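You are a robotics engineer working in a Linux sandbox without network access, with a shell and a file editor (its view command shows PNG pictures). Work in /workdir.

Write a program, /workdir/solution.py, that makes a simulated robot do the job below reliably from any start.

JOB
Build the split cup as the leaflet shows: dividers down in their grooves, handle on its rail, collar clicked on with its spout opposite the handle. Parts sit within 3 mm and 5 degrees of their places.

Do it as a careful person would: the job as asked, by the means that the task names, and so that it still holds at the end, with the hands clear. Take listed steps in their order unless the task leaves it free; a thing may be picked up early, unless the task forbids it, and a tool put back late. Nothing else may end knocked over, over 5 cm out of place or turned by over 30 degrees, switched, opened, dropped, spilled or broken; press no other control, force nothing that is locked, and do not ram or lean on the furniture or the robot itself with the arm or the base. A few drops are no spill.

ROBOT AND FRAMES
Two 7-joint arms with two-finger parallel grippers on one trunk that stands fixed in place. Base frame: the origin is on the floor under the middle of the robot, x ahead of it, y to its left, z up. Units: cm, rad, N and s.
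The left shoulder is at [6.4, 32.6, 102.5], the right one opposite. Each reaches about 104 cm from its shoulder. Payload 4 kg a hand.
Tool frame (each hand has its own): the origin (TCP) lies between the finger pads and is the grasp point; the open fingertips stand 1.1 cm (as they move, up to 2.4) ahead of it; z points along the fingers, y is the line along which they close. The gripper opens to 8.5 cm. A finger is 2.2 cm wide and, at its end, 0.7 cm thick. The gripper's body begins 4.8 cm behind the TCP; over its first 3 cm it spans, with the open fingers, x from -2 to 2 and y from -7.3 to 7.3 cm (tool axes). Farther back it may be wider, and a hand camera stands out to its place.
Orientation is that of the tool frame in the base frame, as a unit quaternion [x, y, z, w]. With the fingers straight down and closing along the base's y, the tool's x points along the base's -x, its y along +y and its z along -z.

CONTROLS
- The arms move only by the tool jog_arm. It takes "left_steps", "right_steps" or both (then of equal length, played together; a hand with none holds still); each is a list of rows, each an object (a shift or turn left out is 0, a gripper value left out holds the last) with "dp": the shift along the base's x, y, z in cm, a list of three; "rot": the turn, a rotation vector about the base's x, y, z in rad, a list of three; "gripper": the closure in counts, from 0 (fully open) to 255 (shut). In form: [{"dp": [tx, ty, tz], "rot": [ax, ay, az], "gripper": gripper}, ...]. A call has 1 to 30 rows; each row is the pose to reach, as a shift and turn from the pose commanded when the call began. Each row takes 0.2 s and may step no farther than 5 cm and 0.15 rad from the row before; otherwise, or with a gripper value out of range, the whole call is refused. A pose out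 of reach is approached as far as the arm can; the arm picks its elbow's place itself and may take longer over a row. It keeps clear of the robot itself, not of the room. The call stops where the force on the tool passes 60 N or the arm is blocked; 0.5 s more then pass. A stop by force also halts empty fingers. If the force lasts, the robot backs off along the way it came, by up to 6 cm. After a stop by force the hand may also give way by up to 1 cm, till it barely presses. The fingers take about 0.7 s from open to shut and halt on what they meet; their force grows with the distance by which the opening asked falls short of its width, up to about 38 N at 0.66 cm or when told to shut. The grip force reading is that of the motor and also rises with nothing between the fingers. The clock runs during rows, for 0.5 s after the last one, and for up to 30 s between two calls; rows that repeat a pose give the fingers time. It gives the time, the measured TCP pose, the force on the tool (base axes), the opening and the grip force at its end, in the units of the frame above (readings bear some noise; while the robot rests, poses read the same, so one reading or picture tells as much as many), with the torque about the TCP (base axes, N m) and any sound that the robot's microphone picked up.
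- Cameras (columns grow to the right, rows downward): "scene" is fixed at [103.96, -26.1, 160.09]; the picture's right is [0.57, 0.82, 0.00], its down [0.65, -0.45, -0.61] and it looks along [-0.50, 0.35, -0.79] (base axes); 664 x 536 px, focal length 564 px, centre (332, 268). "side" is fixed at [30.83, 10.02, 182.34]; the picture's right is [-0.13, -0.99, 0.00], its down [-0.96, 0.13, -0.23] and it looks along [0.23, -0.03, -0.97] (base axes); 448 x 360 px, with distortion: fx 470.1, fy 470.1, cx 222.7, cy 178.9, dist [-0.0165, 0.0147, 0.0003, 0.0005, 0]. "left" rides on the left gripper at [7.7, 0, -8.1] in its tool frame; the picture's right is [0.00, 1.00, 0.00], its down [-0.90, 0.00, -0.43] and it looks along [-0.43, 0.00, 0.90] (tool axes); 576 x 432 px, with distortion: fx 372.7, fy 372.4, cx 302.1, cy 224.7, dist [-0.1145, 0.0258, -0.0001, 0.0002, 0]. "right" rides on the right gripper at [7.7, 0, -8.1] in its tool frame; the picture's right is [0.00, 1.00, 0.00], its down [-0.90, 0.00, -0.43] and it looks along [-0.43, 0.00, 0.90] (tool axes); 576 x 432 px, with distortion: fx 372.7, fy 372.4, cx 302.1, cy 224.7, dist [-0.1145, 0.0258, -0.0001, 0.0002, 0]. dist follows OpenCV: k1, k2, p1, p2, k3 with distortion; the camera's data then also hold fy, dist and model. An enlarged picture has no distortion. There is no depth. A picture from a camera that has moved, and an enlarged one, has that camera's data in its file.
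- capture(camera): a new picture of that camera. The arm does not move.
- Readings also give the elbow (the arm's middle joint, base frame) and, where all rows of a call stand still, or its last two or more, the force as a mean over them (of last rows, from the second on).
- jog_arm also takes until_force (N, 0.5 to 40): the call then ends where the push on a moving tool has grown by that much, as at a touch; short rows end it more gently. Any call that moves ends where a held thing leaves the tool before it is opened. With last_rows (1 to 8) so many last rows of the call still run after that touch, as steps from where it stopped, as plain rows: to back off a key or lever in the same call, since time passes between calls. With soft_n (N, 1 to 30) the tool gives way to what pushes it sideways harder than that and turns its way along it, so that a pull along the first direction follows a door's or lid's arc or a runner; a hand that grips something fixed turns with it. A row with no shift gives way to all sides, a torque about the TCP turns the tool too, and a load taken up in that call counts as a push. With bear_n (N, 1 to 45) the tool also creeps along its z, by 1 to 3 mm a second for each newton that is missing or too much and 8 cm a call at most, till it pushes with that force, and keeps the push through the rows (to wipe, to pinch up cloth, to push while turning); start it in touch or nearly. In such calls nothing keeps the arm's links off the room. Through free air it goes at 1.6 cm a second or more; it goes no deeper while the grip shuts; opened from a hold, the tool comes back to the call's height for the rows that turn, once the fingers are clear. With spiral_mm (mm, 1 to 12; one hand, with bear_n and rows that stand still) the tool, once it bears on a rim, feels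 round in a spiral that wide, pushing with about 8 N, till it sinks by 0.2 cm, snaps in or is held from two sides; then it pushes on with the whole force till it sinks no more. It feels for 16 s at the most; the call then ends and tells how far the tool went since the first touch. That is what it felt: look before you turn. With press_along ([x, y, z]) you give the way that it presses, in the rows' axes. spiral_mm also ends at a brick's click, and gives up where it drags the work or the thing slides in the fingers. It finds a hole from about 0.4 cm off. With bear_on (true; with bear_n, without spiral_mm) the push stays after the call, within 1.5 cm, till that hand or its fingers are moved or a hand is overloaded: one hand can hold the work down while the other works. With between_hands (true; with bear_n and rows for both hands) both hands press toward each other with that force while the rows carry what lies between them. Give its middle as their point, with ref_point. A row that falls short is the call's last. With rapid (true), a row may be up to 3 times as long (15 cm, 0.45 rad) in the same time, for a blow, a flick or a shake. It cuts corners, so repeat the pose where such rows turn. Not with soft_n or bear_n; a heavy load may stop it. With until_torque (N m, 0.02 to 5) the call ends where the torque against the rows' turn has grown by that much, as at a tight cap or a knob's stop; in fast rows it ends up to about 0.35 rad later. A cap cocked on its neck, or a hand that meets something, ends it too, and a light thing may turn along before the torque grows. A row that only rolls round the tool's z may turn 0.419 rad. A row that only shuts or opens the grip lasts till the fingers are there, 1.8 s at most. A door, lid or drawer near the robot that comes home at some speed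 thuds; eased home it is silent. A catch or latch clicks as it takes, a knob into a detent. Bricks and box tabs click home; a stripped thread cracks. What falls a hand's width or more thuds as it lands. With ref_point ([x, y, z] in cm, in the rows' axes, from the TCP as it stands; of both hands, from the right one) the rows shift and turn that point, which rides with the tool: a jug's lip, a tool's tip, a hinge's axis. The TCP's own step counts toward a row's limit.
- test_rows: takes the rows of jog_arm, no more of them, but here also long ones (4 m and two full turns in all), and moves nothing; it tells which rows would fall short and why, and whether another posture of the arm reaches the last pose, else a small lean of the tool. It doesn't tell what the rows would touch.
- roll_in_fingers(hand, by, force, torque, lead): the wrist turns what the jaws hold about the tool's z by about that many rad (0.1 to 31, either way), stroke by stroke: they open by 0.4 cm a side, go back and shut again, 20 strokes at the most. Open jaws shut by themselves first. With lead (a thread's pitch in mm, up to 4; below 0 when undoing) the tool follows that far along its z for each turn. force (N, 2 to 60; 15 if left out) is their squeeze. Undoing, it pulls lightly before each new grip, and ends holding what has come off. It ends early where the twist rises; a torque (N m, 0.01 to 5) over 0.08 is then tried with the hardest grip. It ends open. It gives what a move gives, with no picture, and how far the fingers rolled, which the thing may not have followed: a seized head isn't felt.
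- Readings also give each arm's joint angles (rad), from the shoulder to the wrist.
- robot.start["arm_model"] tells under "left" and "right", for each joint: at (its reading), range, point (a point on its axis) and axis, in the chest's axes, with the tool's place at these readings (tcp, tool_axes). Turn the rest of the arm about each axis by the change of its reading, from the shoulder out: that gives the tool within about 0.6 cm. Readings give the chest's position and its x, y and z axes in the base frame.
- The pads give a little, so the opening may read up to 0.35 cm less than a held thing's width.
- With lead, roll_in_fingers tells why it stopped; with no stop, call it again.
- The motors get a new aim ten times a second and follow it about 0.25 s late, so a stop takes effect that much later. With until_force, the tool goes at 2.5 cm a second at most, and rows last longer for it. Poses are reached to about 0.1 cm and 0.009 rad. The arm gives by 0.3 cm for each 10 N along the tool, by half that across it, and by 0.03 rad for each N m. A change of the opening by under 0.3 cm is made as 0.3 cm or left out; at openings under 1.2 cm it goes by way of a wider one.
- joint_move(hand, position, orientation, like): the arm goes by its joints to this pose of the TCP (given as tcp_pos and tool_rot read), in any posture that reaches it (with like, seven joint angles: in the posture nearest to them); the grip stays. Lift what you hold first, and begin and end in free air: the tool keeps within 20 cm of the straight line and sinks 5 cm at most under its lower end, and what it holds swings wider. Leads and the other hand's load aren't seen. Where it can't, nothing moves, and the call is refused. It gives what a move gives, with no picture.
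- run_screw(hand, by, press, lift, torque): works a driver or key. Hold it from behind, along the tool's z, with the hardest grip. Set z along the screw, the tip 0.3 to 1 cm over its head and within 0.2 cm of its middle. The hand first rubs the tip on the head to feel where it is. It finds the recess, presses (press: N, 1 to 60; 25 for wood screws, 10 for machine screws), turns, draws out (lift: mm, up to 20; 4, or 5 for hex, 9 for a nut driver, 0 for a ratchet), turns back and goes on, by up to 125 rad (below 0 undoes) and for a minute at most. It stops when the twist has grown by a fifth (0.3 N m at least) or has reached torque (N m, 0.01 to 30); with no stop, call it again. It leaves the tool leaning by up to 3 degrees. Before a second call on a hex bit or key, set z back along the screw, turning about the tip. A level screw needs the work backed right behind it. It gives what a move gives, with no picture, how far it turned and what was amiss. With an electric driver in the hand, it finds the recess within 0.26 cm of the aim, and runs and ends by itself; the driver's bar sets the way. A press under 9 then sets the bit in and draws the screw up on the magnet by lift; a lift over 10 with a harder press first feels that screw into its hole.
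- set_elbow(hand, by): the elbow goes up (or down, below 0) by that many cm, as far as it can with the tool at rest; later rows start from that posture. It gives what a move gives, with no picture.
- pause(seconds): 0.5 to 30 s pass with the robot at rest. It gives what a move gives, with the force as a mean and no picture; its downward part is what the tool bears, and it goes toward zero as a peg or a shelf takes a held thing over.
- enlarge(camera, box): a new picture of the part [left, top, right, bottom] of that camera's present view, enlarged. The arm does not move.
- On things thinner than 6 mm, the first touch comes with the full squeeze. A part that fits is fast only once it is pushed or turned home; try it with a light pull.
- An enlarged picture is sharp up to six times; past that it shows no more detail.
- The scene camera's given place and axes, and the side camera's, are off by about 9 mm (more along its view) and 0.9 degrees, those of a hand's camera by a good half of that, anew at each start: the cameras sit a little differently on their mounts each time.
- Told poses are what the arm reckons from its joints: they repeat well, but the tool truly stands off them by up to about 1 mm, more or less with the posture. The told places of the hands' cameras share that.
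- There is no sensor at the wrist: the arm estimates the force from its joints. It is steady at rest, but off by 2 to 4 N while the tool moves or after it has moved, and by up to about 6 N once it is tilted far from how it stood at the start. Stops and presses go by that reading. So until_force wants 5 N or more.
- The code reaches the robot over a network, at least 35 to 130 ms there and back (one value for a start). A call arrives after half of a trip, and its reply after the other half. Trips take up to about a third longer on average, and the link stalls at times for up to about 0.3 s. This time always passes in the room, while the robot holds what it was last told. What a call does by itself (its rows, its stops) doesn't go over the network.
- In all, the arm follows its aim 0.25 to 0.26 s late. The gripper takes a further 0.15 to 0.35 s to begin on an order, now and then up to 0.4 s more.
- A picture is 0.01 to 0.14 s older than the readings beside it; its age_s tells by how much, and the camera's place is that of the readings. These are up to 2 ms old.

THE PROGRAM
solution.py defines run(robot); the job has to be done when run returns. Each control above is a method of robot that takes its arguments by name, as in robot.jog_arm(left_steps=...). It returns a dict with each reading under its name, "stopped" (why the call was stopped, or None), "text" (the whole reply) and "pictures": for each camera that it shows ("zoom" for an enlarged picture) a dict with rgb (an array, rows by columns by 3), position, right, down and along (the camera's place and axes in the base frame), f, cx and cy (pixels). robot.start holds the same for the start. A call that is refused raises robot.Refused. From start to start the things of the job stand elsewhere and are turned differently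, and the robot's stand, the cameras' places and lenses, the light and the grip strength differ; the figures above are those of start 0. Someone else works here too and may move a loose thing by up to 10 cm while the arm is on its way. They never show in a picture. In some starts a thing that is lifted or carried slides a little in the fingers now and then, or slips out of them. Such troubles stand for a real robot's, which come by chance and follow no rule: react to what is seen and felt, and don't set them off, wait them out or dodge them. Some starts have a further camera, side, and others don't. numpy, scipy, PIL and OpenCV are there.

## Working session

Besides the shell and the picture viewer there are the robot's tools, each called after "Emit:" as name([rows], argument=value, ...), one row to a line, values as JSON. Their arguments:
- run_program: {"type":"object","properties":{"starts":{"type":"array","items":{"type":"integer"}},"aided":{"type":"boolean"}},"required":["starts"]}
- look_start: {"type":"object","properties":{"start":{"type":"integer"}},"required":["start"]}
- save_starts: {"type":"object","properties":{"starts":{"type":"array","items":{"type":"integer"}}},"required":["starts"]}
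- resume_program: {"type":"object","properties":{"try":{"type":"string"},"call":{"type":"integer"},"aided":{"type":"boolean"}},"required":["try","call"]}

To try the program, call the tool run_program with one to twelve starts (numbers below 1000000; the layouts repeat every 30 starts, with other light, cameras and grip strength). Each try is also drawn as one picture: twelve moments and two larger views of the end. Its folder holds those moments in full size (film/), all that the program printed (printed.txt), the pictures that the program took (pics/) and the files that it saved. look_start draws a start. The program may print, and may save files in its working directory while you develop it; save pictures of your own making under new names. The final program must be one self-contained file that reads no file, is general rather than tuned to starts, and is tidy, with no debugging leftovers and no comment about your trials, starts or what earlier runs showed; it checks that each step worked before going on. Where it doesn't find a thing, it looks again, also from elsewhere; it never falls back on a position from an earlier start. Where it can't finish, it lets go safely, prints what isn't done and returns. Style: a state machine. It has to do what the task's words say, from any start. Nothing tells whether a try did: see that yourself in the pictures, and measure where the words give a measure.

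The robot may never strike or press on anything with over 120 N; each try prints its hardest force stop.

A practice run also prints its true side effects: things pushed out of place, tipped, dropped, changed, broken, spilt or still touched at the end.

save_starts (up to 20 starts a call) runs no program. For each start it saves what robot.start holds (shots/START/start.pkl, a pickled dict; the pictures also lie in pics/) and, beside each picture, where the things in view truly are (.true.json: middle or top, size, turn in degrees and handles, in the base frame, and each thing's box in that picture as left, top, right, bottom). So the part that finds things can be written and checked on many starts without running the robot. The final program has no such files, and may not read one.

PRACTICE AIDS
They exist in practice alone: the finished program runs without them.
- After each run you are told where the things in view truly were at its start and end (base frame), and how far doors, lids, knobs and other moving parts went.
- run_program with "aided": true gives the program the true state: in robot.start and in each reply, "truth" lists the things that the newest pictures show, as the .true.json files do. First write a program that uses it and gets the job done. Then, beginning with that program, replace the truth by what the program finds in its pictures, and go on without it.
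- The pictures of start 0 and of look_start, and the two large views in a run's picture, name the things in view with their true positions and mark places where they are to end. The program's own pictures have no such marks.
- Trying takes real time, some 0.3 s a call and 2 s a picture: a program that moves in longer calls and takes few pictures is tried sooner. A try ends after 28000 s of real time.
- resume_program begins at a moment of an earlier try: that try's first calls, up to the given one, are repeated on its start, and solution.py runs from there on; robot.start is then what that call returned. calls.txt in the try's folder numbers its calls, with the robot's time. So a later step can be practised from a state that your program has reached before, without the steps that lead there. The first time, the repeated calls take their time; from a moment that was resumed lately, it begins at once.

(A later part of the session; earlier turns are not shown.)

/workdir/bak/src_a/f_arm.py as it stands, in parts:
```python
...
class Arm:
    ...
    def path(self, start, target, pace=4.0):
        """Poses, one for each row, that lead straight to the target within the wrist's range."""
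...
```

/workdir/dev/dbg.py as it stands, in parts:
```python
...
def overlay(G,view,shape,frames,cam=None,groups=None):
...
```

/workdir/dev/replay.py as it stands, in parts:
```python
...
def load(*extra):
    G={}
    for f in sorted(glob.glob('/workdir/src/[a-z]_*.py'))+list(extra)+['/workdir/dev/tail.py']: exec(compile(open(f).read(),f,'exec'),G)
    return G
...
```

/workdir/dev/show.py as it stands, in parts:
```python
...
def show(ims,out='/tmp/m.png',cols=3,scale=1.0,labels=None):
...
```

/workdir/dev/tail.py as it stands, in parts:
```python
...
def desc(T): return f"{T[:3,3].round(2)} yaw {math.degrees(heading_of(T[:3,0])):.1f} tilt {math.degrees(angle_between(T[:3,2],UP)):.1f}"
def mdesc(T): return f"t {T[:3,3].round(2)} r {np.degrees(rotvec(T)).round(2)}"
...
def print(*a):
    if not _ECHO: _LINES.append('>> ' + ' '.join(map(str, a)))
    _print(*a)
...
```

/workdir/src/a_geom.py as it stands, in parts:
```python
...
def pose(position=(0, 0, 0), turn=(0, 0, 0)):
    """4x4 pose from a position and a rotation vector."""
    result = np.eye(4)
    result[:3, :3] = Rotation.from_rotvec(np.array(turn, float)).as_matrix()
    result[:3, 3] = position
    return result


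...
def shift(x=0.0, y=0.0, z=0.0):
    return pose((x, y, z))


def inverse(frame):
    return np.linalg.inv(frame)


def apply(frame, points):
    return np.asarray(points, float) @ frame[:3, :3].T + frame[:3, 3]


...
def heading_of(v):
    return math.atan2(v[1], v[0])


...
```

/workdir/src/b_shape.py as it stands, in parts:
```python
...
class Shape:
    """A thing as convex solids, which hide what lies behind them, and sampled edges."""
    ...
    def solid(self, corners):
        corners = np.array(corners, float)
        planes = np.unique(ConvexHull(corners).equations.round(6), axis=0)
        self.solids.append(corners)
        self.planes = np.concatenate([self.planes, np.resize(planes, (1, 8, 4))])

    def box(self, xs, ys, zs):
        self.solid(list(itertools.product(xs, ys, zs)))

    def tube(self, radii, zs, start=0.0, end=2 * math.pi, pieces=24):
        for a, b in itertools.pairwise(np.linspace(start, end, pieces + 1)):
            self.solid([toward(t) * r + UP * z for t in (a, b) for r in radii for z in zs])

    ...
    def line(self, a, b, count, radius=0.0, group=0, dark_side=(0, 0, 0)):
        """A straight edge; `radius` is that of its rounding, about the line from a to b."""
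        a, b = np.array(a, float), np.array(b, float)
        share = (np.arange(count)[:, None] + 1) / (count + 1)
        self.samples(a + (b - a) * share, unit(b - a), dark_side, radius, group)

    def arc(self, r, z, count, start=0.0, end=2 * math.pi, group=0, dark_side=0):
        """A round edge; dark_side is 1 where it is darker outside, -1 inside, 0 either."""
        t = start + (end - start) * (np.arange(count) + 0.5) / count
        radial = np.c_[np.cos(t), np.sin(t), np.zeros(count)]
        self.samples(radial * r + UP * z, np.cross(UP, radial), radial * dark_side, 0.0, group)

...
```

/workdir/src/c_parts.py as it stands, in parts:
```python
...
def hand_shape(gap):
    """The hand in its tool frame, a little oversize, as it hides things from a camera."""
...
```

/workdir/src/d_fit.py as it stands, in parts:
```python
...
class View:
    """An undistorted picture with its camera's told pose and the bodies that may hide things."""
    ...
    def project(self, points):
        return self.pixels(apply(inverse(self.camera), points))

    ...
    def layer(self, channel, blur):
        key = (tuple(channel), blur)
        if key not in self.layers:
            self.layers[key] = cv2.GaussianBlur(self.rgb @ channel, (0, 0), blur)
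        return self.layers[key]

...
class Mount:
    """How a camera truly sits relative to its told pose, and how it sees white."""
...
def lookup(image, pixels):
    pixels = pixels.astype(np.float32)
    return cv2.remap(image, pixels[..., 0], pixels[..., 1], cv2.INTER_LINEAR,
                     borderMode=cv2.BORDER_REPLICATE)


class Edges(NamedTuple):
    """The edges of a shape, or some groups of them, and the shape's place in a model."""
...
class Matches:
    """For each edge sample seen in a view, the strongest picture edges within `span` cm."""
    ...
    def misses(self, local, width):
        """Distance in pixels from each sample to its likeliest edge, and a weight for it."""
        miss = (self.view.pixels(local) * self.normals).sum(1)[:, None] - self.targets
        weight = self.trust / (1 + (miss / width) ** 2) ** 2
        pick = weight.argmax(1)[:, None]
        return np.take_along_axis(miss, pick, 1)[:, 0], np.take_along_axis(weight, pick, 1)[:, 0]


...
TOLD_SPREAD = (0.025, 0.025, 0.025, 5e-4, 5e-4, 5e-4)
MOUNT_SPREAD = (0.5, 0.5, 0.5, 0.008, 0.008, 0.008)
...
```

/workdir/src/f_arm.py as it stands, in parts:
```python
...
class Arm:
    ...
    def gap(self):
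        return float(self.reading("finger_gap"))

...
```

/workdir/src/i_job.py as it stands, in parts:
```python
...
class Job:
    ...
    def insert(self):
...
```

View /workdir/start0/pics/000_scene.png

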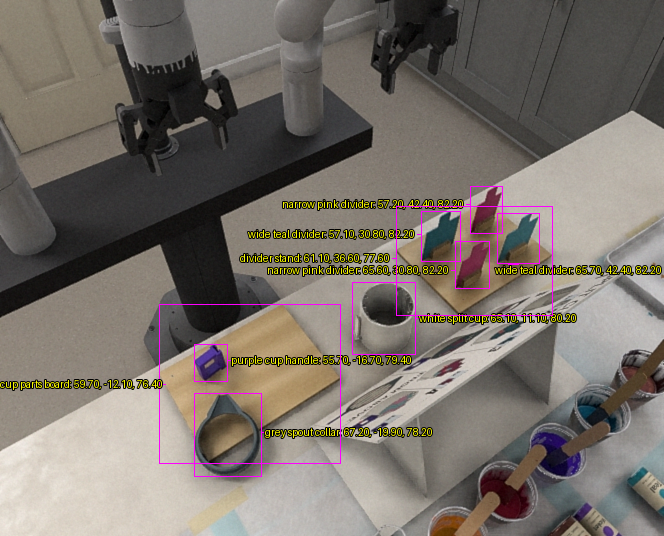

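```bash
cd /workdir && cat dev/show.py && python3 - <<'E'
import sys,pickle; sys.path.insert(0,'dev')
from show import show
import numpy as np
D=pickle.load(open('dev/collar_views.pkl','rb'))
for k,d in D.items(): print(k,d['table'],d['frame'].round(2),[v['rgb'].shape for v in d['views']][:2])
d=list(D.values())[1]
show([np.clip(v['rgb'].astype(float)*1.3,0,255).astype(np.uint8) for v in [d['views'][i] for i in (2,3,4,5,7,8)]],cols=3)
E
```

```text
import sys,pickle
from PIL import Image, ImageDraw
def show(ims,out='/tmp/m.png',cols=3,scale=1.0,labels=None):
    ims=[Image.fromarray(i) for i in ims]
    w=int(max(i.width for i in ims)*scale); h=int(max(i.height for i in ims)*scale)
    W=Image.new('RGB',(cols*w,(len(ims)+cols-1)//cols*h))
    for k,i in enumerate(ims):
        i=i.resize((int(i.width*scale),int(i.height*scale)),Image.LANCZOS)
        ImageDraw.Draw(i).text((3,3),str(labels[k] if labels else k),fill=(255,255,0))
        W.paste(i,((k%cols)*w,(k//cols)*h))
    W.save(out)
if __name__=='__main__':
    L=pickle.load(open(sys.argv[1],'rb'))
    I=[int(x) for x in sys.argv[4].split(',')]
    show([L[i]['rgb'] for i in I],cols=int(sys.argv[2]),scale=float(sys.argv[3]),labels=[f"{i} {L[i]['tag']}" for i in I])
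020_start2 75.96103221297408 [[-3.000e-02 -1.000e+00  0.000e+00  6.984e+01]
 [ 1.000e+00 -3.000e-02 -0.000e+00 -1.522e+01]
 [ 0.000e+00  0.000e+00  1.000e+00  7.652e+01]
 [ 0.000e+00  0.000e+00  0.000e+00  1.000e+00]] [(435, 576, 3), (435, 576, 3)]
020_start13 75.92425688598371 [[  1.    -0.09   0.    62.11]
 [  0.09   1.    -0.   -26.28]
 [ -0.     0.     1.    76.55]
 [  0.     0.     0.     1.  ]] [(435, 576, 3), (435, 576, 3)]
```

View /tmp/m.png

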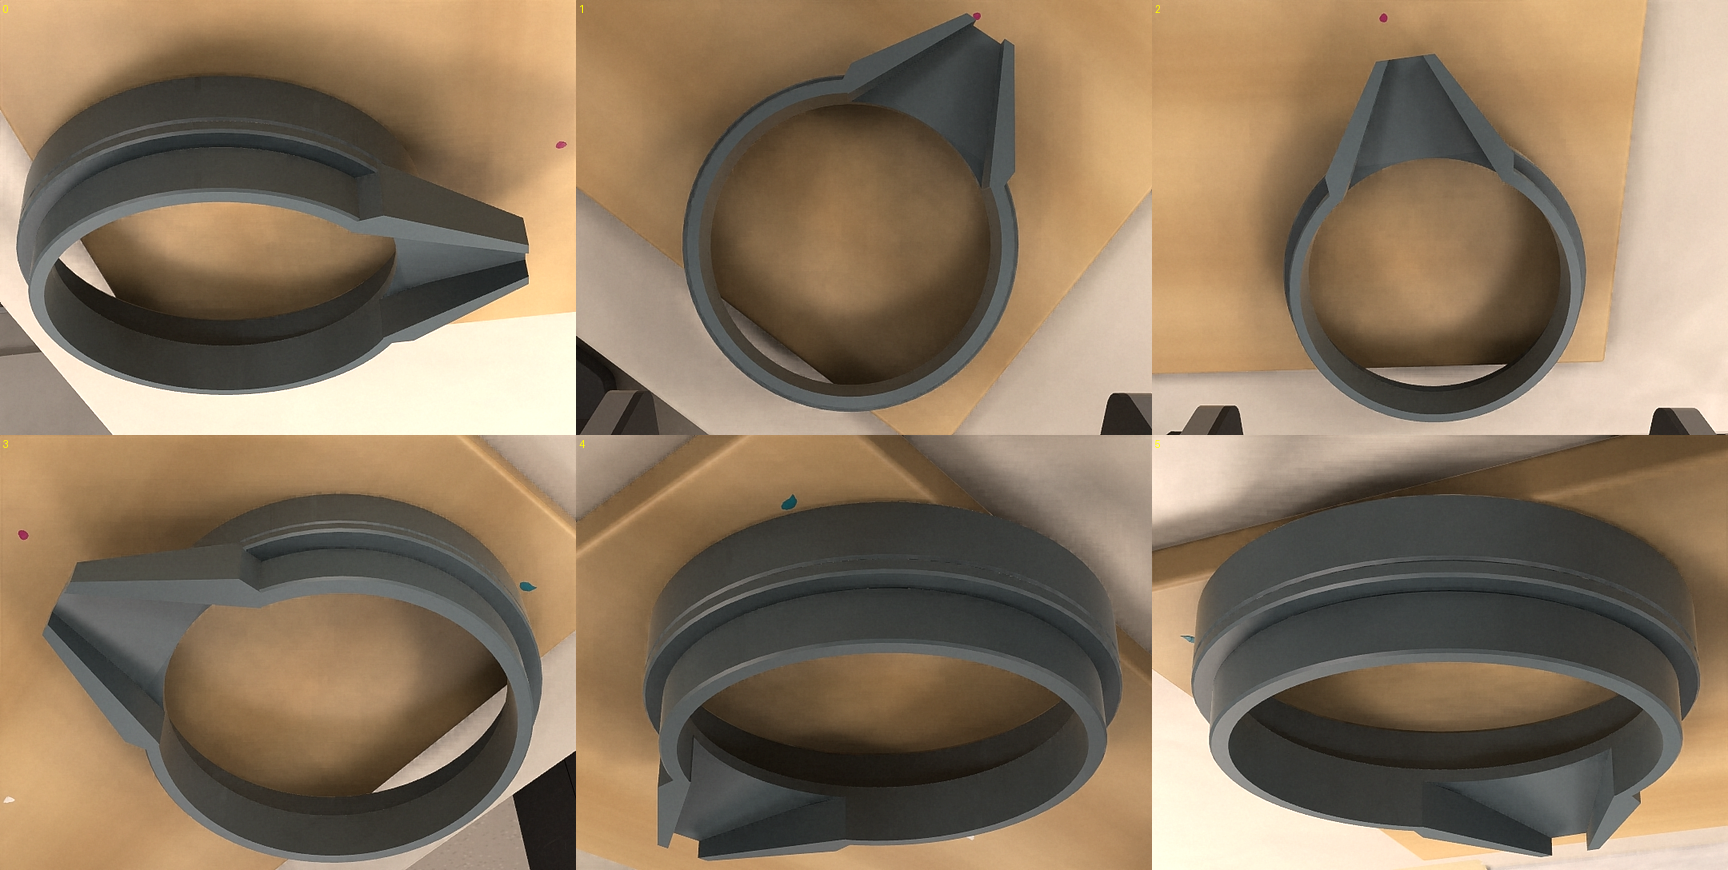

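```bash
cd /workdir && cat > dev/geo3.py <<'E'
import sys; sys.path.insert(0,'/workdir/dev')
from replay import *
from show import show
import dbg,inspect
G=load(); globals().update({k:v for k,v in G.items() if not k.startswith('_') and k not in('print','run')})
D=pickle.load(open('/workdir/dev/collar_views.pkl','rb')); S=[]
def ring(inner=4.15,top=2.6):
    s=Shape((1,0,0)); gap=(0.62,2*math.pi-0.62)
    s.box((-.01,.01),(-.01,.01),(50,51))
    s.arc(inner,top,80,*gap,dark_side=0); return s
for run,d in D.items():
    m=Mount(); m.error=d['err']; V=[]
    for v in d['views']:
        w=View.__new__(View); w.told=v['told']; w.rgb=v['rgb'].astype(np.float32); w.f=v['f']; w.centre=v['centre']; w.mount=m; w.play=np.zeros(6); w.looseness=1; w.layers={}; w.blockers=[(hand_shape(8.52),h) for h in v['hands']]; V.append(w)
    T=d['frame'].copy(); T=pose(T[:3,3],(0,0,heading_of(T[:3,0]))); T[2,3]=d['table']+.9
    S.append([V,T])
def acc(V,T,R,Z,blur=1.0):
    t=np.linspace(.7,2*np.pi-.7,120); out=np.zeros((len(R),len(Z)))
    for v in V:
        im=np.log(v.layer(np.array([.4,.3,.3],np.float32),blur)+10); gx=cv2.Sobel(im,-1,1,0)/8; gy=cv2.Sobel(im,-1,0,1)/8
        r,z,a=np.meshgrid(R,Z,t,indexing='ij')
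        P=np.stack([r*np.cos(a),r*np.sin(a),z],-1).reshape(-1,3); Q=np.stack([r*np.cos(a+.01),r*np.sin(a+.01),z],-1).reshape(-1,3)
        p=v.project(apply(T,P)); q=v.project(apply(T,Q)); n=(q-p)[:,::-1]*[1,-1]; n/=np.linalg.norm(n,axis=1,keepdims=True)
        pp=p.reshape(len(R)*len(Z),len(t),2)
        g=np.abs(lookup(gx,pp).ravel()*n[:,0]+lookup(gy,pp).ravel()*n[:,1])
        out+=np.sqrt(g).reshape(len(R),len(Z),-1).mean(2)
    return out
if __name__=='__main__':
    from scipy.optimize import minimize
    ims=[]
    for V,T in S:
        R=np.arange(3.8,5.2,.025); Z=np.arange(-.4,3,.025)
        best=max(((acc(V,shift(x,y)@T,R[::3],Z[::3],2.0)**4).sum(),x,y) for x in np.arange(-.3,.31,.1) for y in np.arange(-.3,.31,.1))
        r=minimize(lambda x:-(acc(V,shift(*x)@T,R[::2],Z[::2],1.2)**6).sum(),best[1:],method='Nelder-Mead',options=dict(xatol=.005,maxfev=40,initial_simplex=np.array(best[1:])+[[0,0],[.05,0],[0,.05]]))
        T=shift(*r.x)@T; print(r.x,desc(T)); A=acc(V,T,R,Z)
        pk=np.argwhere((A==ndimage.maximum_filter(A,5)))
        for i,j in sorted(pk,key=lambda p:-A[tuple(p)])[:14]: print('  r %.3f z %.3f  %.2f'%(R[i],Z[j],A[i,j]))
        im=((A-A.min())/np.ptp(A)*255).astype(np.uint8).T[::-1]; ims.append(cv2.resize(np.dstack([im]*3),None,fx=6,fy=6,interpolation=cv2.INTER_NEAREST))
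    show(ims,cols=2)
E
time python3 dev/geo3.py
```

```text
[-0.23  0.16] [ 69.61 -15.05  76.86] yaw 91.6 tilt 0.0
  r 4.050 z 2.575  2.74
  r 4.400 z 2.550  2.43
  r 4.750 z 1.525  2.25
  r 4.775 z 1.450  2.19
  r 4.725 z -0.050  2.01
  r 4.075 z 1.175  1.97
  r 4.300 z 0.375  1.85
  r 4.550 z 0.075  1.84
  r 4.225 z 0.525  1.82
  r 4.150 z 0.725  1.81
  r 4.625 z 2.150  1.81
  r 4.925 z 0.850  1.51
  r 5.000 z 0.500  1.47
  r 4.975 z 0.600  1.46
[-0.18  0.16] [ 61.93 -26.12  76.82] yaw 5.3 tilt 0.0
  r 4.050 z 2.625  2.69
  r 4.375 z 2.600  2.38
  r 4.775 z 1.575  2.20
  r 4.050 z 1.250  1.99
  r 4.825 z 1.350  1.87
  r 4.700 z 1.825  1.77
  r 4.600 z 2.175  1.67
  r 4.725 z -0.075  1.64
  r 4.650 z 2.000  1.62
  r 4.325 z 0.325  1.57
  r 4.225 z 0.575  1.57
  r 4.125 z 0.800  1.51
  r 4.500 z 0.150  1.43
  r 5.050 z 0.550  1.38
real	0m54.217s
user	1m42.131s
sys	0m3.647s
```

View /tmp/m.png

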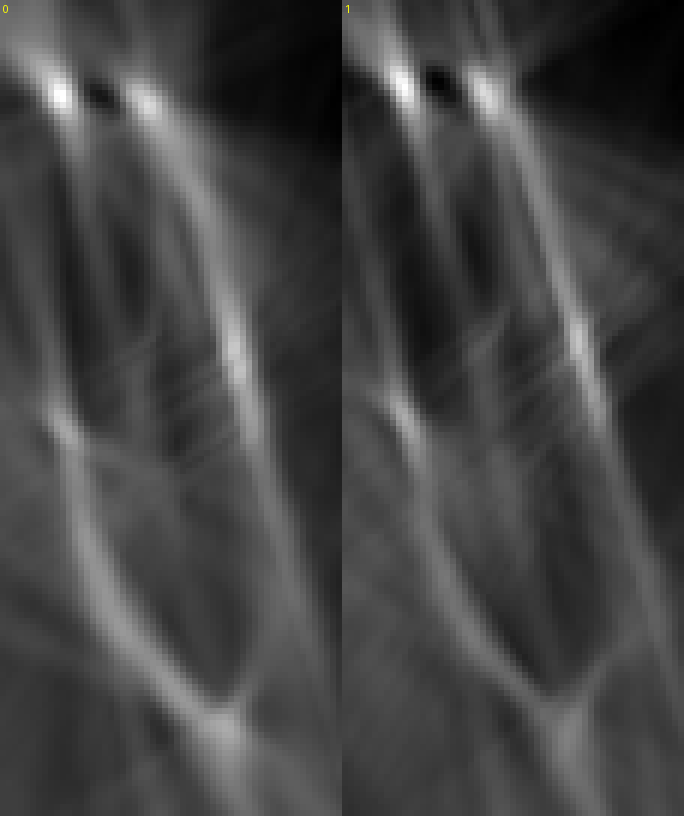

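```bash
cd /workdir && cat > dev/geo2.py <<'E'
import sys; sys.path.insert(0,'/workdir/dev')
from geo3 import *
from scipy.optimize import least_squares
def collar(inner=4.05,outer=4.40,skirt=1.2,so=4.82,si=4.6,by=2.62,tx=6.72,ty=.76,lz=2.1,bz=1.2,st=1.52,tz=2.6,fo=4.78,iy=2.2,ity=.55,top=2.6):
    shape = Shape((1, 0, 0)); gap = (0.62, 2 * math.pi - 0.62)
    shape.tube((si,so), (0, skirt)); shape.tube((inner, fo), (skirt, st),*gap,20); shape.tube((inner, outer), (st, top), *gap, 20); shape.tube((inner, fo), (skirt, st), -gap[0], gap[0], 4)
    shape.solid([(inner, y, z) for y in (-2.2, 2.2) for z in (skirt, st)] + [(tx, y, z) for y in (-ty, ty) for z in (lz, lz+.15)])
    for k in (1, -1):
        shape.solid([(4.0, k * y, z) for y in (iy, by) for z in (bz, top)] + [(tx, k * y, z) for y in (ity, ty) for z in (lz, tz)])
        shape.line((4.0, k * by, top), (tx, k * ty, tz), 14, group=1)
        shape.line((4.0, k * by, bz), (tx, k * ty, lz), 8, group=1)
        shape.line((4.0, k * iy, top), (tx, k * ity, tz), 14, group=1)
    shape.line((tx, -ty, lz), (tx, ty, lz), 5, group=1)
    shape.arc(inner, top, 60, *gap); shape.arc(outer, top, 60, *gap); shape.arc(inner, skirt, 50)
    shape.arc(so, 0, 60, dark_side=-1); shape.arc(si, 0, 60, dark_side=1); shape.arc(fo, st, 60,*gap)
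    return shape
S[0][1]=shift(-.23,.16)@S[0][1]; S[1][1]=shift(-.18,.16)@S[1][1]
P={k:v.default for k,v in inspect.signature(collar).parameters.items()}; K=list(P); p=np.array(list(P.values()))
for span in(.2,.15,.12,.1,.08):
    sh=collar(*p); J=np.array([(collar(*(p+np.eye(len(p))[i]*.01)).points-sh.points)/.01 for i in range(len(p))])
    M=[]
    for s,(V,T) in enumerate(S):
        for v in V:
            m=Matches(Edges(sh),T,v,span); M.append((s,m,cdist(m.points,sh.points).argmin(1)))
    def res(x,W=None):
        dp=x[:len(p)]; pts=sh.points+np.tensordot(dp,J,1); out=[dp/np.r_[np.full(len(p)-1,.3),.001]]; ws=[]
        for k,(s,m,i) in enumerate(M):
            d=x[len(p)+6*s:][:6]; e=x[len(p)+12+6*s:][:6]; pl=x[len(p)+24+6*k:][:6]; v=m.view
            cam=v.told@v.mount.error@pose(e[:3],e[3:])@pose(pl[:3],pl[3:])
            miss,w=m.misses(apply(inverse(cam)@S[s][1]@pose(d[:3],d[3:]),pts[i]),max(1.2,.3*span*m.scale)); ws.append(w)
            if W is not None: out+=[np.clip(miss,-30,30)*np.sqrt(W[k]),pl/np.array(TOLD_SPREAD)*2,e/np.array(MOUNT_SPREAD),d[3:5]/1e-3]
        return ws if W is None else np.concatenate(out)
    x=np.zeros(len(p)+24+6*len(M))
    for it in range(2):
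        W=res(x); x=least_squares(res,x,args=(W,),max_nfev=3,x_scale='jac').x
    p=p+x[:len(p)]
    for s in(0,1):
        d=x[len(p)+6*s:][:6]; S[s][1]=S[s][1]@pose(d[:3],d[3:]); e=x[len(p)+12+6*s:][:6]; m=S[s][0][0].mount; m.error=m.error@pose(e[:3],e[3:])
    print(span,dict(zip(K,p.round(3).tolist())),[desc(s[1]) for s in S],[mdesc(s[0][0].mount.error) for s in S])
print([mdesc(d['err']) for d in D.values()])
V,T=S[1]; sh=collar(*p)
show([dbg.overlay(G,V[i],[Edges(sh)],[T]) for i in(2,3,4,5,7,8)],cols=3)
E
time python3 dev/geo2.py; python3 - <<'E'
import json
for s in (2,13):
    for t in json.load(open(f'/workdir/shots/{s}/pics/000_scene.true.json')) if True else []:
        pass
    d=json.load(open(f'/workdir/shots/{s}/pics/000_scene.true.json'))
    d=d if isinstance(d,list) else d.get('things',d)
    for t in d:
        if 'collar' in t['name'] or 'split cup' in t['name']: print(t)
E
```

```text
0.2 {'inner': 4.051, 'outer': 4.398, 'skirt': 1.206, 'so': 4.81, 'si': 4.602, 'by': 2.619, 'tx': 6.721, 'ty': 0.759, 'lz': 2.098, 'bz': 1.191, 'st': 1.522, 'tz': 2.598, 'fo': 4.779, 'iy': 2.166, 'ity': 0.519, 'top': 2.599} ['[ 69.61 -15.05  76.86] yaw 91.6 tilt 0.0', '[ 61.93 -26.12  76.83] yaw 5.3 tilt 0.0'] ['t [-0.07 -0.3  -1.79] r [ 0.05 -0.02  0.22]', 't [-0.42  0.29 -0.15] r [-0.1  -0.14 -0.17]']
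0.15 {'inner': 4.052, 'outer': 4.396, 'skirt': 1.21, 'so': 4.801, 'si': 4.604, 'by': 2.619, 'tx': 6.723, 'ty': 0.758, 'lz': 2.102, 'bz': 1.183, 'st': 1.525, 'tz': 2.594, 'fo': 4.778, 'iy': 2.104, 'ity': 0.485, 'top': 2.599} ['[ 69.61 -15.05  76.86] yaw 91.6 tilt 0.0', '[ 61.93 -26.12  76.83] yaw 5.3 tilt 0.0'] ['t [-0.07 -0.3  -1.8 ] r [ 0.05 -0.02  0.23]', 't [-0.42  0.29 -0.15] r [-0.1  -0.14 -0.17]']
0.12 {'inner': 4.053, 'outer': 4.393, 'skirt': 1.213, 'so': 4.795, 'si': 4.605, 'by': 2.619, 'tx': 6.725, 'ty': 0.758, 'lz': 2.109, 'bz': 1.176, 'st': 1.527, 'tz': 2.592, 'fo': 4.778, 'iy': 2.054, 'ity': 0.46, 'top': 2.598} ['[ 69.61 -15.05  76.86] yaw 91.6 tilt 0.0', '[ 61.93 -26.12  76.83] yaw 5.3 tilt 0.0'] ['t [-0.07 -0.3  -1.8 ] r [ 0.05 -0.01  0.23]', 't [-0.42  0.29 -0.15] r [-0.1  -0.14 -0.17]']
0.1 {'inner': 4.054, 'outer': 4.39, 'skirt': 1.215, 'so': 4.79, 'si': 4.605, 'by': 2.62, 'tx': 6.726, 'ty': 0.758, 'lz': 2.117, 'bz': 1.169, 'st': 1.529, 'tz': 2.591, 'fo': 4.778, 'iy': 2.01, 'ity': 0.443, 'top': 2.598} ['[ 69.62 -15.05  76.86] yaw 91.6 tilt 0.0', '[ 61.93 -26.12  76.83] yaw 5.3 tilt 0.0'] ['t [-0.07 -0.3  -1.81] r [ 0.04 -0.01  0.23]', 't [-0.42  0.29 -0.16] r [-0.09 -0.14 -0.17]']
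0.08 {'inner': 4.055, 'outer': 4.388, 'skirt': 1.215, 'so': 4.787, 'si': 4.603, 'by': 2.621, 'tx': 6.728, 'ty': 0.757, 'lz': 2.123, 'bz': 1.163, 'st': 1.531, 'tz': 2.59, 'fo': 4.778, 'iy': 1.973, 'ity': 0.434, 'top': 2.597} ['[ 69.62 -15.05  76.86] yaw 91.6 tilt 0.0', '[ 61.93 -26.12  76.83] yaw 5.3 tilt 0.0'] ['t [-0.07 -0.3  -1.82] r [ 0.04 -0.01  0.23]', 't [-0.42  0.29 -0.16] r [-0.09 -0.14 -0.18]']
['t [-0.07 -0.3  -1.78] r [ 0.05 -0.02  0.21]', 't [-0.42  0.29 -0.15] r [-0.11 -0.14 -0.17]']
{'name': 'white split cup', 'centre': [71.4, 17.1, 80.2], 'size': [10.1, 9.0, 8.5], 'yaw': -87.0, 'tilt': 0, 'foot_top_z': [76.0, 84.5], 'box': [319, 363, 386, 445]}
{'name': 'grey spout collar', 'centre': [69.5, -14.0, 78.2], 'size': [11.6, 9.7, 2.6], 'yaw': -88.0, 'tilt': 0, 'foot_top_z': [76.9, 79.5], 'box': [165, 300, 228, 351]}
{'name': 'white split cup', 'centre': [69.6, -0.1, 80.2], 'size': [10.1, 9.0, 8.5], 'yaw': -97.0, 'tilt': 0, 'foot_top_z': [76.0, 84.5], 'box': [400, 248, 464, 329]}
{'name': 'grey spout collar', 'centre': [63.0, -26.1, 78.2], 'size': [11.6, 9.7, 2.6], 'yaw': -175.0, 'tilt': 0, 'foot_top_z': [76.9, 79.5], 'box': [312, 400, 402, 475]}
real	0m13.903s
user	0m20.287s
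sys	0m0.378s
```

View /tmp/m.png

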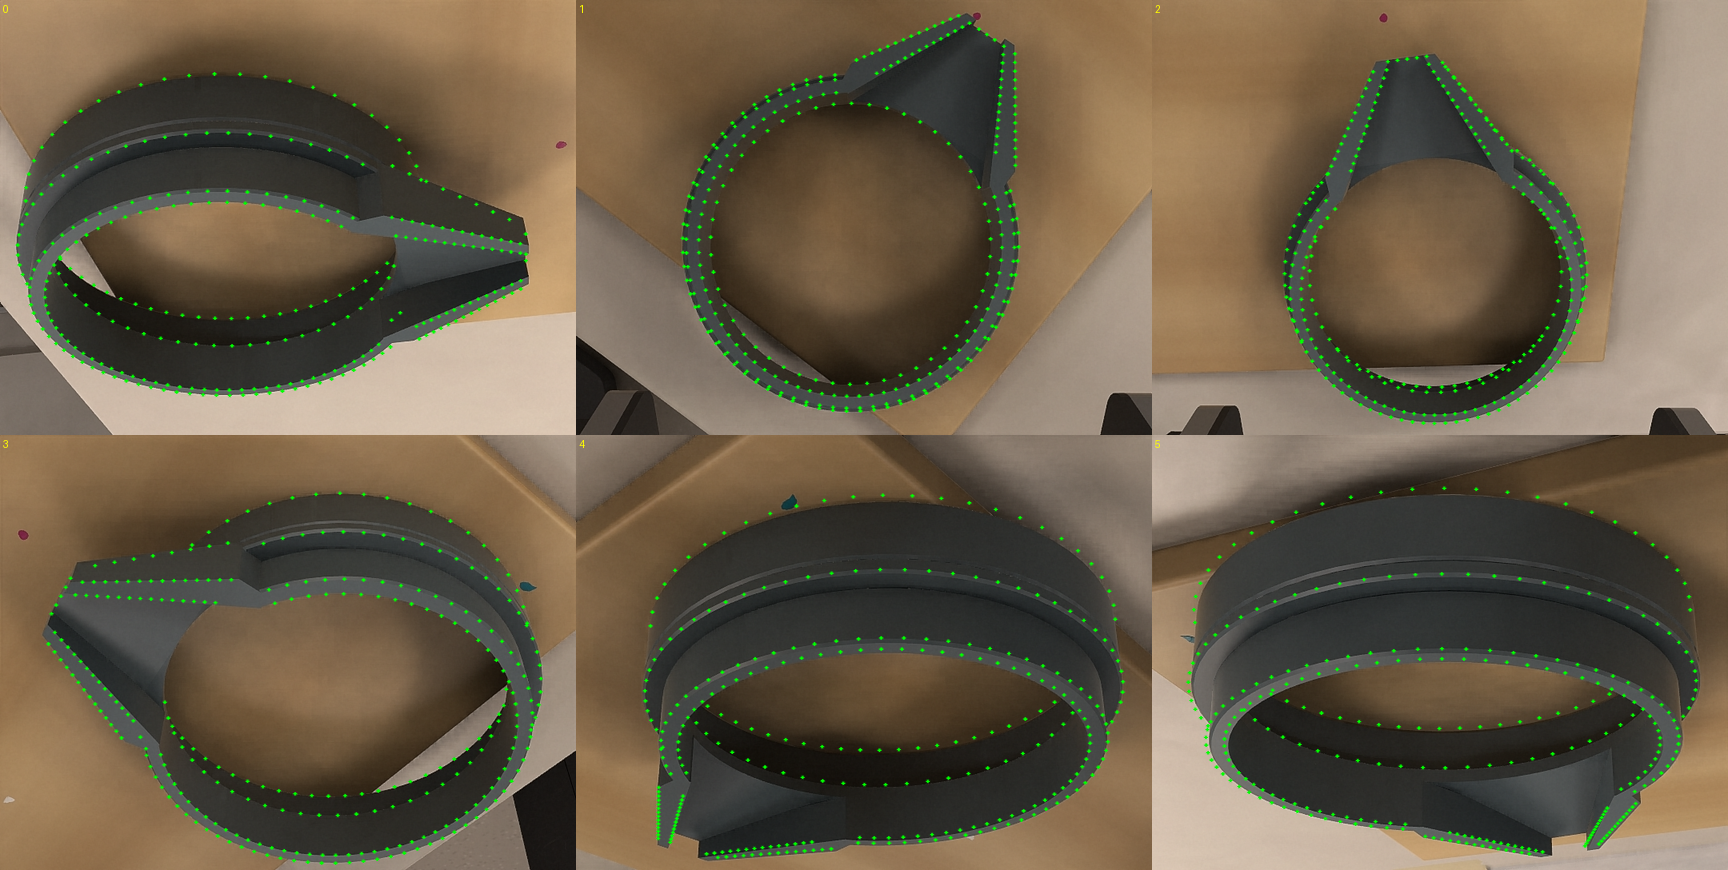

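```bash
cd /workdir && python3 - <<'E'
s=open('dev/geo2.py').read()
s=s.replace("x=least_squares(res,x,args=(W,),max_nfev=3,x_scale='jac').x","r0=res(x,W); Jx=np.array([(res(x+np.eye(len(x))[i]*1e-5,W)-r0)/1e-5 for i in range(len(x))]).T; x=x-np.linalg.lstsq(Jx,r0,rcond=None)[0]")
s=s.replace("iy=2.2,ity=.55,top=2.6","iy=1.9,ity=.42,zo=0.05,zi=0.,top=2.6").replace("shape.arc(so, 0, 60","shape.arc(so, zo, 60").replace("shape.arc(si, 0, 60","shape.arc(si, zi, 60").replace("so=4.82","so=4.77")
s=s.replace("for it in range(2)","for it in range(3)")
open('dev/geo2.py','w').write(s)
E
time python3 dev/geo2.py | tail -3
```

```text
0.1 {'inner': 4.081, 'outer': 4.404, 'skirt': 1.209, 'so': 4.83, 'si': 4.562, 'by': 2.658, 'tx': 6.81, 'ty': 0.734, 'lz': 1.931, 'bz': 1.21, 'st': 1.526, 'tz': 2.594, 'fo': 4.808, 'iy': 1.915, 'ity': 0.429, 'zo': 0.045, 'zi': 0.063, 'top': 2.6} ['[ 69.61 -15.05  76.91] yaw 91.7 tilt 0.1', '[ 61.92 -26.11  76.85] yaw 5.3 tilt 0.2'] ['t [-0.11 -0.3  -1.99] r [-0.03  0.1   0.13]', 't [-0.38  0.37 -0.29] r [ 0.08 -0.25 -0.15]']
0.08 {'inner': 4.082, 'outer': 4.403, 'skirt': 1.209, 'so': 4.831, 'si': 4.56, 'by': 2.658, 'tx': 6.802, 'ty': 0.739, 'lz': 1.908, 'bz': 1.221, 'st': 1.527, 'tz': 2.595, 'fo': 4.809, 'iy': 1.915, 'ity': 0.433, 'zo': 0.044, 'zi': 0.067, 'top': 2.6} ['[ 69.61 -15.05  76.91] yaw 91.7 tilt 0.1', '[ 61.92 -26.11  76.85] yaw 5.3 tilt 0.2'] ['t [-0.12 -0.3  -1.99] r [-0.04  0.11  0.12]', 't [-0.38  0.36 -0.29] r [ 0.07 -0.26 -0.12]']
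['t [-0.07 -0.3  -1.78] r [ 0.05 -0.02  0.21]', 't [-0.42  0.29 -0.15] r [-0.11 -0.14 -0.17]']
real	0m7.970s
user	0m11.088s
sys	0m0.229s
```

View /tmp/m.png

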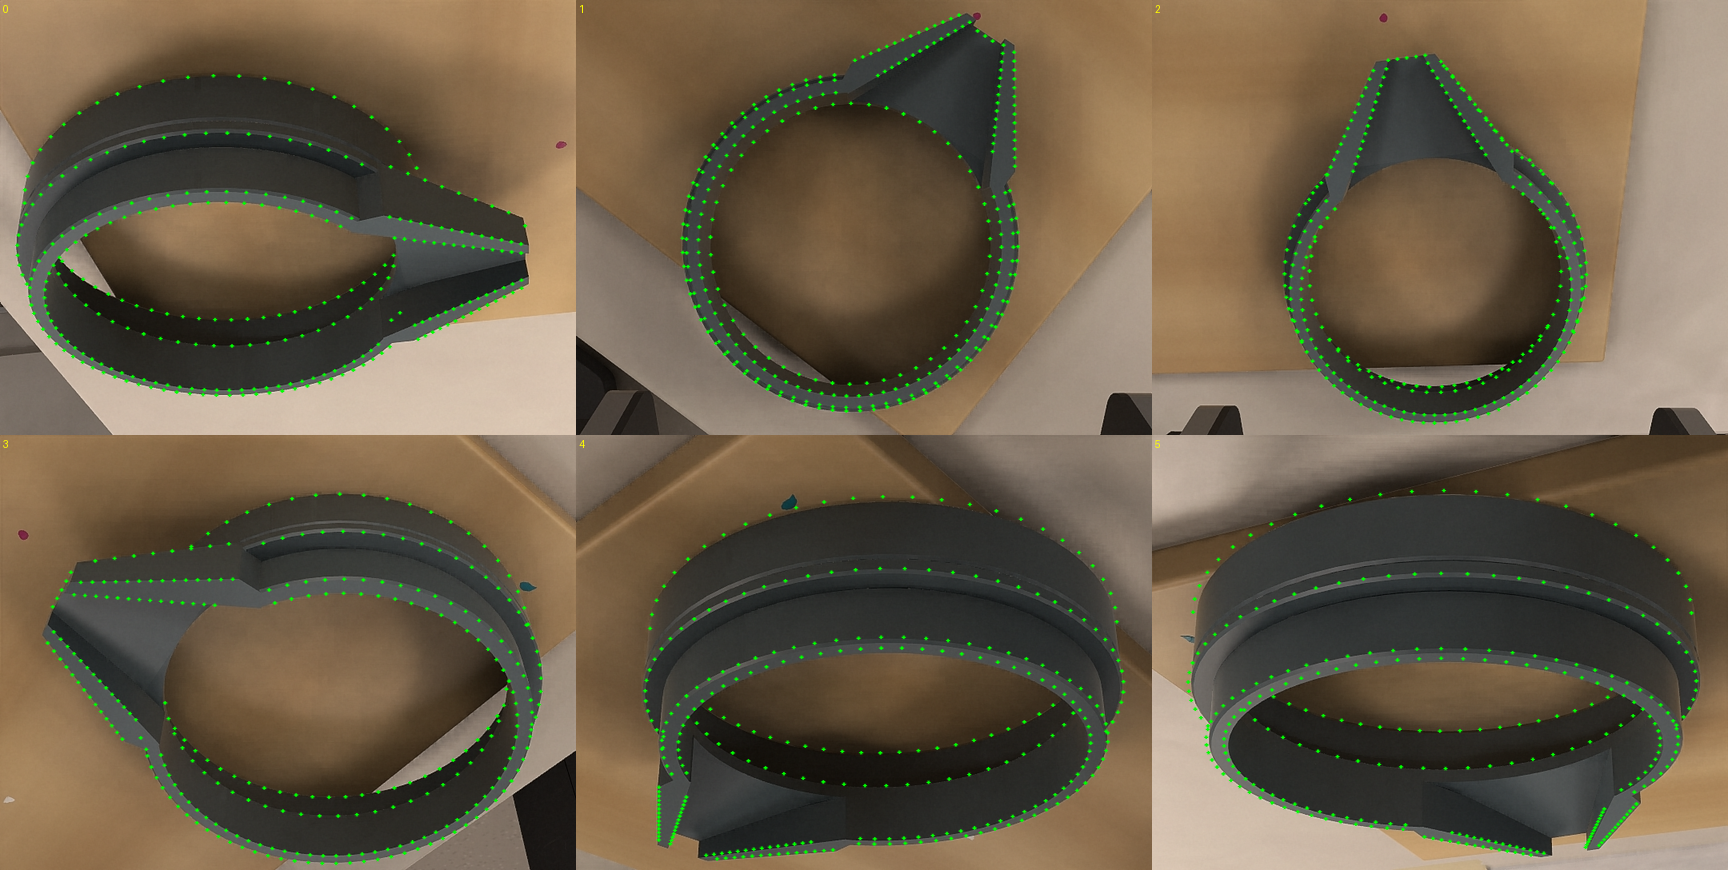

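```bash
cd /workdir && python3 - <<'E'
import json,collections
C=collections.defaultdict(collections.Counter)
for s in range(30):
    d=json.load(open(f'/workdir/shots/{s}/pics/000_scene.true.json'))
    d=d if isinstance(d,list) else d.get('things',d)
    for t in d: C[t['name']][(tuple(t['size']),tuple(t.get('foot_top_z',())))]+=1
for k,v in C.items(): print(k,v.most_common(3))
E
cat dev/geo_cup.py; cat dev/geo_parts.py | head -70; grep -n "check\|mount\|loose" runs/019_start30/notes.txt | cut -c1-200
```

```text
exec(open('/workdir/dev/lib.py').read())
def cup(ri=4.15,ro=4.45,y1=.9,y2=2.7,g=.19,w=.13,x1=3.45,x2=2.65,x3=2.35,zt=8.0,zc=7.6,tip=.04,hx0=5.0,hx1=5.3,hy=.6,hz=5.9,sx=5.6,sy=.9,sz0=.5,sz1=1.0):
    s=Shape(); s.tube((ri,ro),(0,8.5)); s.arc(ri,8.5,90,dark_side=-1); s.arc(ro,8.5,90,group=1,dark_side=1)
    for sgx,sgy in itertools.product((1,-1),(1,-1)):
        for yc,xe,side in((y1,x1,-1),(y1,x1,1),(y2,x2,-1),(y2,x3,1)):
            a=yc+side*g; b=yc+side*(g+w); xw=math.sqrt(4.15**2-round(b,1)**2)-.05
            m=np.array([sgx,sgy,1])
            s.solid(np.array([(x,y,z) for x in(xe,xw+.05) for y,z in((a,.3),(b,.3),(a,zc),(b,zt))])*m)
            s.line(m*(xe,a,2.5),m*(xe,a,zc),7,group=2); s.line(m*(xe,b,2.5),m*(xe,b,zt),7,group=2)
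            s.line(m*(xe,b,zt),m*(xw,b,zt),3,group=2)
    s.box((hx0,hx1),(-hy,hy),(sz1,hz)); s.box((4.4,hx0),(-.22,.22),(sz1,hz)); s.box((4.4,sx),(-sy,sy),(sz0,sz1))
    for y in(-1,1):
        for x in(hx0,hx1): s.line((x,y*hy,sz1),(x,y*hy,hz),12,group=3)
        for z in(sz0,sz1): s.line((4.5,y*sy,z),(sx,y*sy,z),3,group=3)
        s.line((sx,y*sy,sz0),(sx,y*sy,sz1),2,group=3)
    for z in(sz0,sz1): s.line((sx,-sy,z),(sx,sy,z),6,group=3)
    s.line((hx1,-hy,hz),(hx1,hy,hz),4,group=3)
    return s
import inspect
def defaults(f): return {k:v.default for k,v in inspect.signature(f).parameters.items()}
if __name__=='__main__':
    par=defaults(cup); sets=[]
    for run,tag,c,y in (('007_start0','cupz',(65.1,11.1),-109),('008_start27','cup',(60.9,16.9),-179)):
        L=pickle.load(open(f'/workdir/runs/{run}/log.pkl','rb'))
        m=Mount(); V=[View(p,m) for p in L if p['tag']==tag]
        T0=pose((c[0],c[1],76),(0,0,rad(y)))@shift(-.55)
        sp=(1,1,.003,1e-4,1e-4,1e-4)
        T,a=fit(cup(),V,T0,sp,spans=(1.5,1,.6,.4,.3,.2,.1),mount=m,groups=[0]); print(desc(T0),desc(T),a,mdesc(m))
        sets.append(dict(views=V,T=T,spread=sp,mount=m))
    par=refine(cup,par,sets,['ri','ro'],groups=[0,1],spans=(.15,.1,.1,.1))
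    for S in sets:
        print(desc(S['T']),mdesc(S['mount'])); print(np.array([v.last_play for v in S['views']])*[1,1,1,57,57,57])
    pickle.dump([(S['T'],S['mount'].error) for S in sets],open('/tmp/cupsets.pkl','wb'))
    sh=cup(**par)
    show([rectify(V[3],S['T'],8.0,2.2,160,(2.8,1.8)),overlay(V[0],[(sh,S['T'])],1.6)],cols=2)
exec(open('/workdir/dev/lib.py').read())
def handle(x0=-.45,xb=.52,cy=1.05,ly=.76,x1=3.75,hx=2.75,hz0=.9,hz1=4.1,lz0=0.,lz1=5.,H=5.,oy=.35,sy=.75,s0=-.2,s1=.2,r=.12,rc=.04):
    s=Shape((0,-1,1),True)
    for k in(1,-1):
        s.box((x0,s1),(k*sy,k*cy),(0,H)); s.box((x0,s0),(k*oy,k*sy),(0,H))
    s.box((s1,xb),(-cy,cy),(0,H))
    for xs,zs in(((xb,x1-r),(lz0+r,hz0-r)),((xb,x1-r),(hz1+r,lz1-r)),((hx+r,x1-r),(lz0+r,lz1-r))): s.box(xs,(-ly+r,ly-r),zs)
    s.prism([(x,y,0) for x,y in((x0,oy),(x0,cy),(xb,cy),(xb,-cy),(x0,-cy),(x0,-oy),(s0,-oy),(s0,-sy),(s1,-sy),(s1,sy),(s0,sy),(s0,oy))],np.array([0,0,H]),(3,4,8,4,3,1,1,1,5,1,1,1),0)
    s.prism([(x,-ly+r,z) for x,z in((xb,lz0+r),(x1-r,lz0+r),(x1-r,lz1-r),(xb,lz1-r),(xb,hz1+r),(hx+r,hz1+r),(hx+r,hz0-r),(xb,hz0-r))],np.array([0,2*(ly-r),0]),(10,14,10,0,6,8,6,0),r)
    return s
def divider(w=4.0,tw=1.3,hs=8.0,H=10.6,t=.12,ch=(-1,0,1)):
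    s=Shape(ch,True); s.box((-w,w),(-t,t),(0,hs)); s.box((-tw,tw),(-t,t),(hs,H))
    for y in(-t,t):
        for k in(1,-1):
            s.line((k*w,y,.3),(k*w,y,hs),18); s.line((k*w,y,hs),(k*tw,y,hs),7); s.line((k*tw,y,hs),(k*tw,y,H-.3),7)
            s.line((k*w,y,0),(k*2.2,y,0),3)
        s.line((-tw+.3,y,H),(tw-.3,y,H),7)
    return s
def collar(ri=4.15,ro=4.5,rs=4.85,rsi=4.55,zs=1.1,zl=1.0,H=2.6,a0=.62,bx=4.1,by=2.65,tx=6.75,ty=.72,tz=2.6,bz=1.3,lz=2.1,iy=.6,fz=1.3):
    s=Shape((1,0,0))
    s.tube((rsi,rs),(0,zs)); s.tube((ri,ro),(zl,H),a0,2*math.pi-a0,20); s.tube((ri,ro),(zl,fz),-a0,a0,4)
    s.solid([(ri,y,z) for y in(-2.2,2.2) for z in(bz-.2,fz)]+[(tx,y,z) for y in(-ty,ty) for z in(lz-.1,lz+.1)])
    for k in(1,-1):
        s.solid([(bx,k*y,z) for y in(by-.4,by) for z in(bz,H)]+[(tx,k*y,z) for y in(iy,ty) for z in(lz,tz)])
        s.line((bx,k*by,H),(tx,k*ty,tz),12,group=2); s.line((bx,k*by,bz),(tx,k*ty,lz),8,group=2)
    s.line((tx,-ty,lz),(tx,ty,lz),5,group=2)
    s.arc(ri,H,60,a0,2*math.pi-a0,group=1); s.arc(ro,H,60,a0,2*math.pi-a0,group=1)
    s.arc(rs,0,60,dark_side=-1); s.arc(rs,zs,50,a0,2*math.pi-a0,group=1); s.arc(rsi,0,60,dark_side=1); s.arc(ri,zl,60,group=1)
    return s
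if __name__=='__main__':
    L=pickle.load(open(f'/workdir/runs/008_start27/log.pkl','rb'))
    mr=Mount(); mr.error=pickle.load(open('/tmp/mr27.pkl','rb')); ml=Mount(); ml.error=pickle.load(open('/tmp/ml27.pkl','rb'))
    V=[View(p,mr,fing(p)) for p in L if p['tag']=='handle']
    best=None
    for y in(-151,29):
        T0=pose((56.5,-1.3,76.9),(0,0,rad(y)))@shift(-1.65)
        T,a=fit(handle(),V,T0,(1,1,.02,1e-4,1e-4,.05),spans=(.8,.5,.3,.2,.1),mount=None); print(y,desc(T0),desc(T),a)
        if best is None or a>best[1]: best=(T,a)
    SH=dict(views=V,T=best[0],spread=(1,1,.003,1e-4,1e-4,.05),mount=mr)
    ph=refine(handle,defaults(handle),[SH],['x0','xb','cy','ly','x1','hx','hz0','hz1','lz0','lz1','oy','sy','s0','s1'],spans=(.25,.2,.15,.12,.1,.08,.06,.06))
    print(desc(SH['T']),mdesc(mr))
    for v in V: v.play=v.last_play
    ims=[overlay(V[i],[(handle(**ph),SH['T'])],1.1) for i in(0,2,5)]
    V=[View(p,mr,fing(p)) for p in L if p['tag']=='collar']
    T0=pose((60.1,-15.1,76.9),(0,0,rad(100)))@shift(-.95)
    T1=pose((60.1,-15.1,76.9),(0,0,rad(-80)))@shift(-.95)
    R=[fit(collar(),V,t,(1,1,.003,1e-4,1e-4,.02),spans=(.5,.3,.2,.1)) for t in(T0,T1)]; print([(desc(t),a) for t,a in R])
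    SC=dict(views=V,T=max(R,key=lambda r:r[1])[0],spread=(1,1,.003,1e-4,1e-4,.05))
    pc=refine(collar,defaults(collar),[SC],['ri','ro','rs','rsi','zs','zl','H','by','tx','ty','tz','bz','lz'],spans=(.3,.25,.2,.15,.12,.1,.08,.08))
    print(desc(SC['T']))
    for v in V: v.play=v.last_play
    ims+=[overlay(V[i],[(collar(**pc),SC['T'])],1.1) for i in(0,2,4)]
    for n,w,ch,c in(('wide teal divider',4.0,(-1,0,1),(50.9,31.2)),('narrow pink divider',3.1,(1,-2,1),(51.1,42.8))):
        V=[View(p,ml,fing(p)) for p in L if p['tag']==n]
        T,a=fit(divider(w,ch=ch),V,pose((*c,76.9),(0,0,rad(-91))),(1,1,.003,.02,1e-3,.05)); 
        S=dict(views=V,T=T,spread=(1,1,.003,.02,1e-3,.05))
        pd=refine(divider,{**defaults(divider),'w':w,'ch':ch},[S],['w','tw','hs','H','t'],spans=(.3,.25,.2,.15,.12,.1,.08)); print(desc(S['T']))
        ims.append(overlay(V[0],[(divider(**pd),S['T'])],1.1))
    show(ims,cols=3)
19:[40] mount left t [-0.07  0.34  0.61] r [-0.37  0.43 -0.36] 0.96 [65.29 11.63 75.82] yaw -109.2 tilt 0.0 <off [ 0.   -0.01 -0.13] -0.2 true tilt 0>
45:[81] mount right t [-0.37  0.29  0.1 ] r [-0.28 -0.12 -0.01] 0.95 [56.02  7.14 76.01] yaw -113.7 tilt 0.0 <off [-0.1   0.12  0.06] 0.3 true tilt 0>
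48:[92] loose teal divider [(0.91), (0.28), (0.33), (0.22)] [57.18 30.78 76.63] yaw 89.6 tilt 0.0 <off [ 0.09 -0.02 -0.3 ] -0.4 true tilt 0>
62:[119] STATE check teal divider t 174.1
64:[121] check [(0.92), (0.75), (0.67)] t [0.   0.09 0.  ] r [ 0.36 -0.17 -0.19] <off [-0.01 -0.02 -0.27] -0.3 true tilt 0>
67:[132] loose teal divider [(0.8), (0.25), (0.28), (0.13)] [65.71 42.55 76.73] yaw 89.4 tilt 0.1 <off [ 0.02  0.15 -0.19] -0.6 true tilt 0>
81:[159] STATE check teal divider t 231.6
83:[161] check [(0.81), (0.6), (0.53)] t [-0.05  0.16 -0.  ] r [ 0.61 -0.06  0.15] <off [ 0.04  0.02 -0.25] -0.1 true tilt 0>
86:[172] loose pink divider [(0.77), (0.26), (0.18), (0.25)] [57.16 42.52 76.67] yaw 89.6 tilt 0.0 <off [ 0.06  0.12 -0.25] -0.4 true tilt 0>
100:[199] STATE check pink divider t 290.3
102:[201] check [(0.95), (0.8), (0.79)] t [-0.08  0.08  0.  ] r [ 0.22 -0.1   0.53] <off [ 0.04  0.02 -0.24] 0.2 true tilt 0>
105:[211] loose pink divider [(0.84), (0.29), (0.22), (0.29)] [65.65 30.92 76.69] yaw 89.7 tilt 0.2 <off [ 0.03  0.12 -0.24] -0.3 true tilt 0>
119:[238] STATE check pink divider t 347.3
121:[240] check [(0.99), (0.72), (0.73)] t [-0.08  0.25 -0.  ] r [1.02 0.39 0.75] <off [ 0.09 -0.01 -0.24] 1.6 true tilt 0>
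124:[249] loose handle [(0.96), (0.32), (0.16), (0.22)] [ 55.35 -15.01  76.79] yaw -79.9 tilt 0.2 <off [-0.08  0.12 -0.11] 0.1 true tilt 0>
142:[283] STATE check handle t 399.9
144:[285] check [(0.97), (0.97), (0.96)] t [-0.12  0.06 -0.09] r [ 0.62  1.51 -0.13] <off [ 0.03  0.2  -0.03] -0.4 true tilt 1>
147:[294] loose collar [(0.89)] [ 68.08 -20.35  76.44] yaw 155.4 tilt 9.1 <off [ 0.2  -0.13 -0.36] 0.4 true tilt 9>Traceback (most recent call last):
  File "<stdin>", line 6, in <module>
KeyError: 'size'
```

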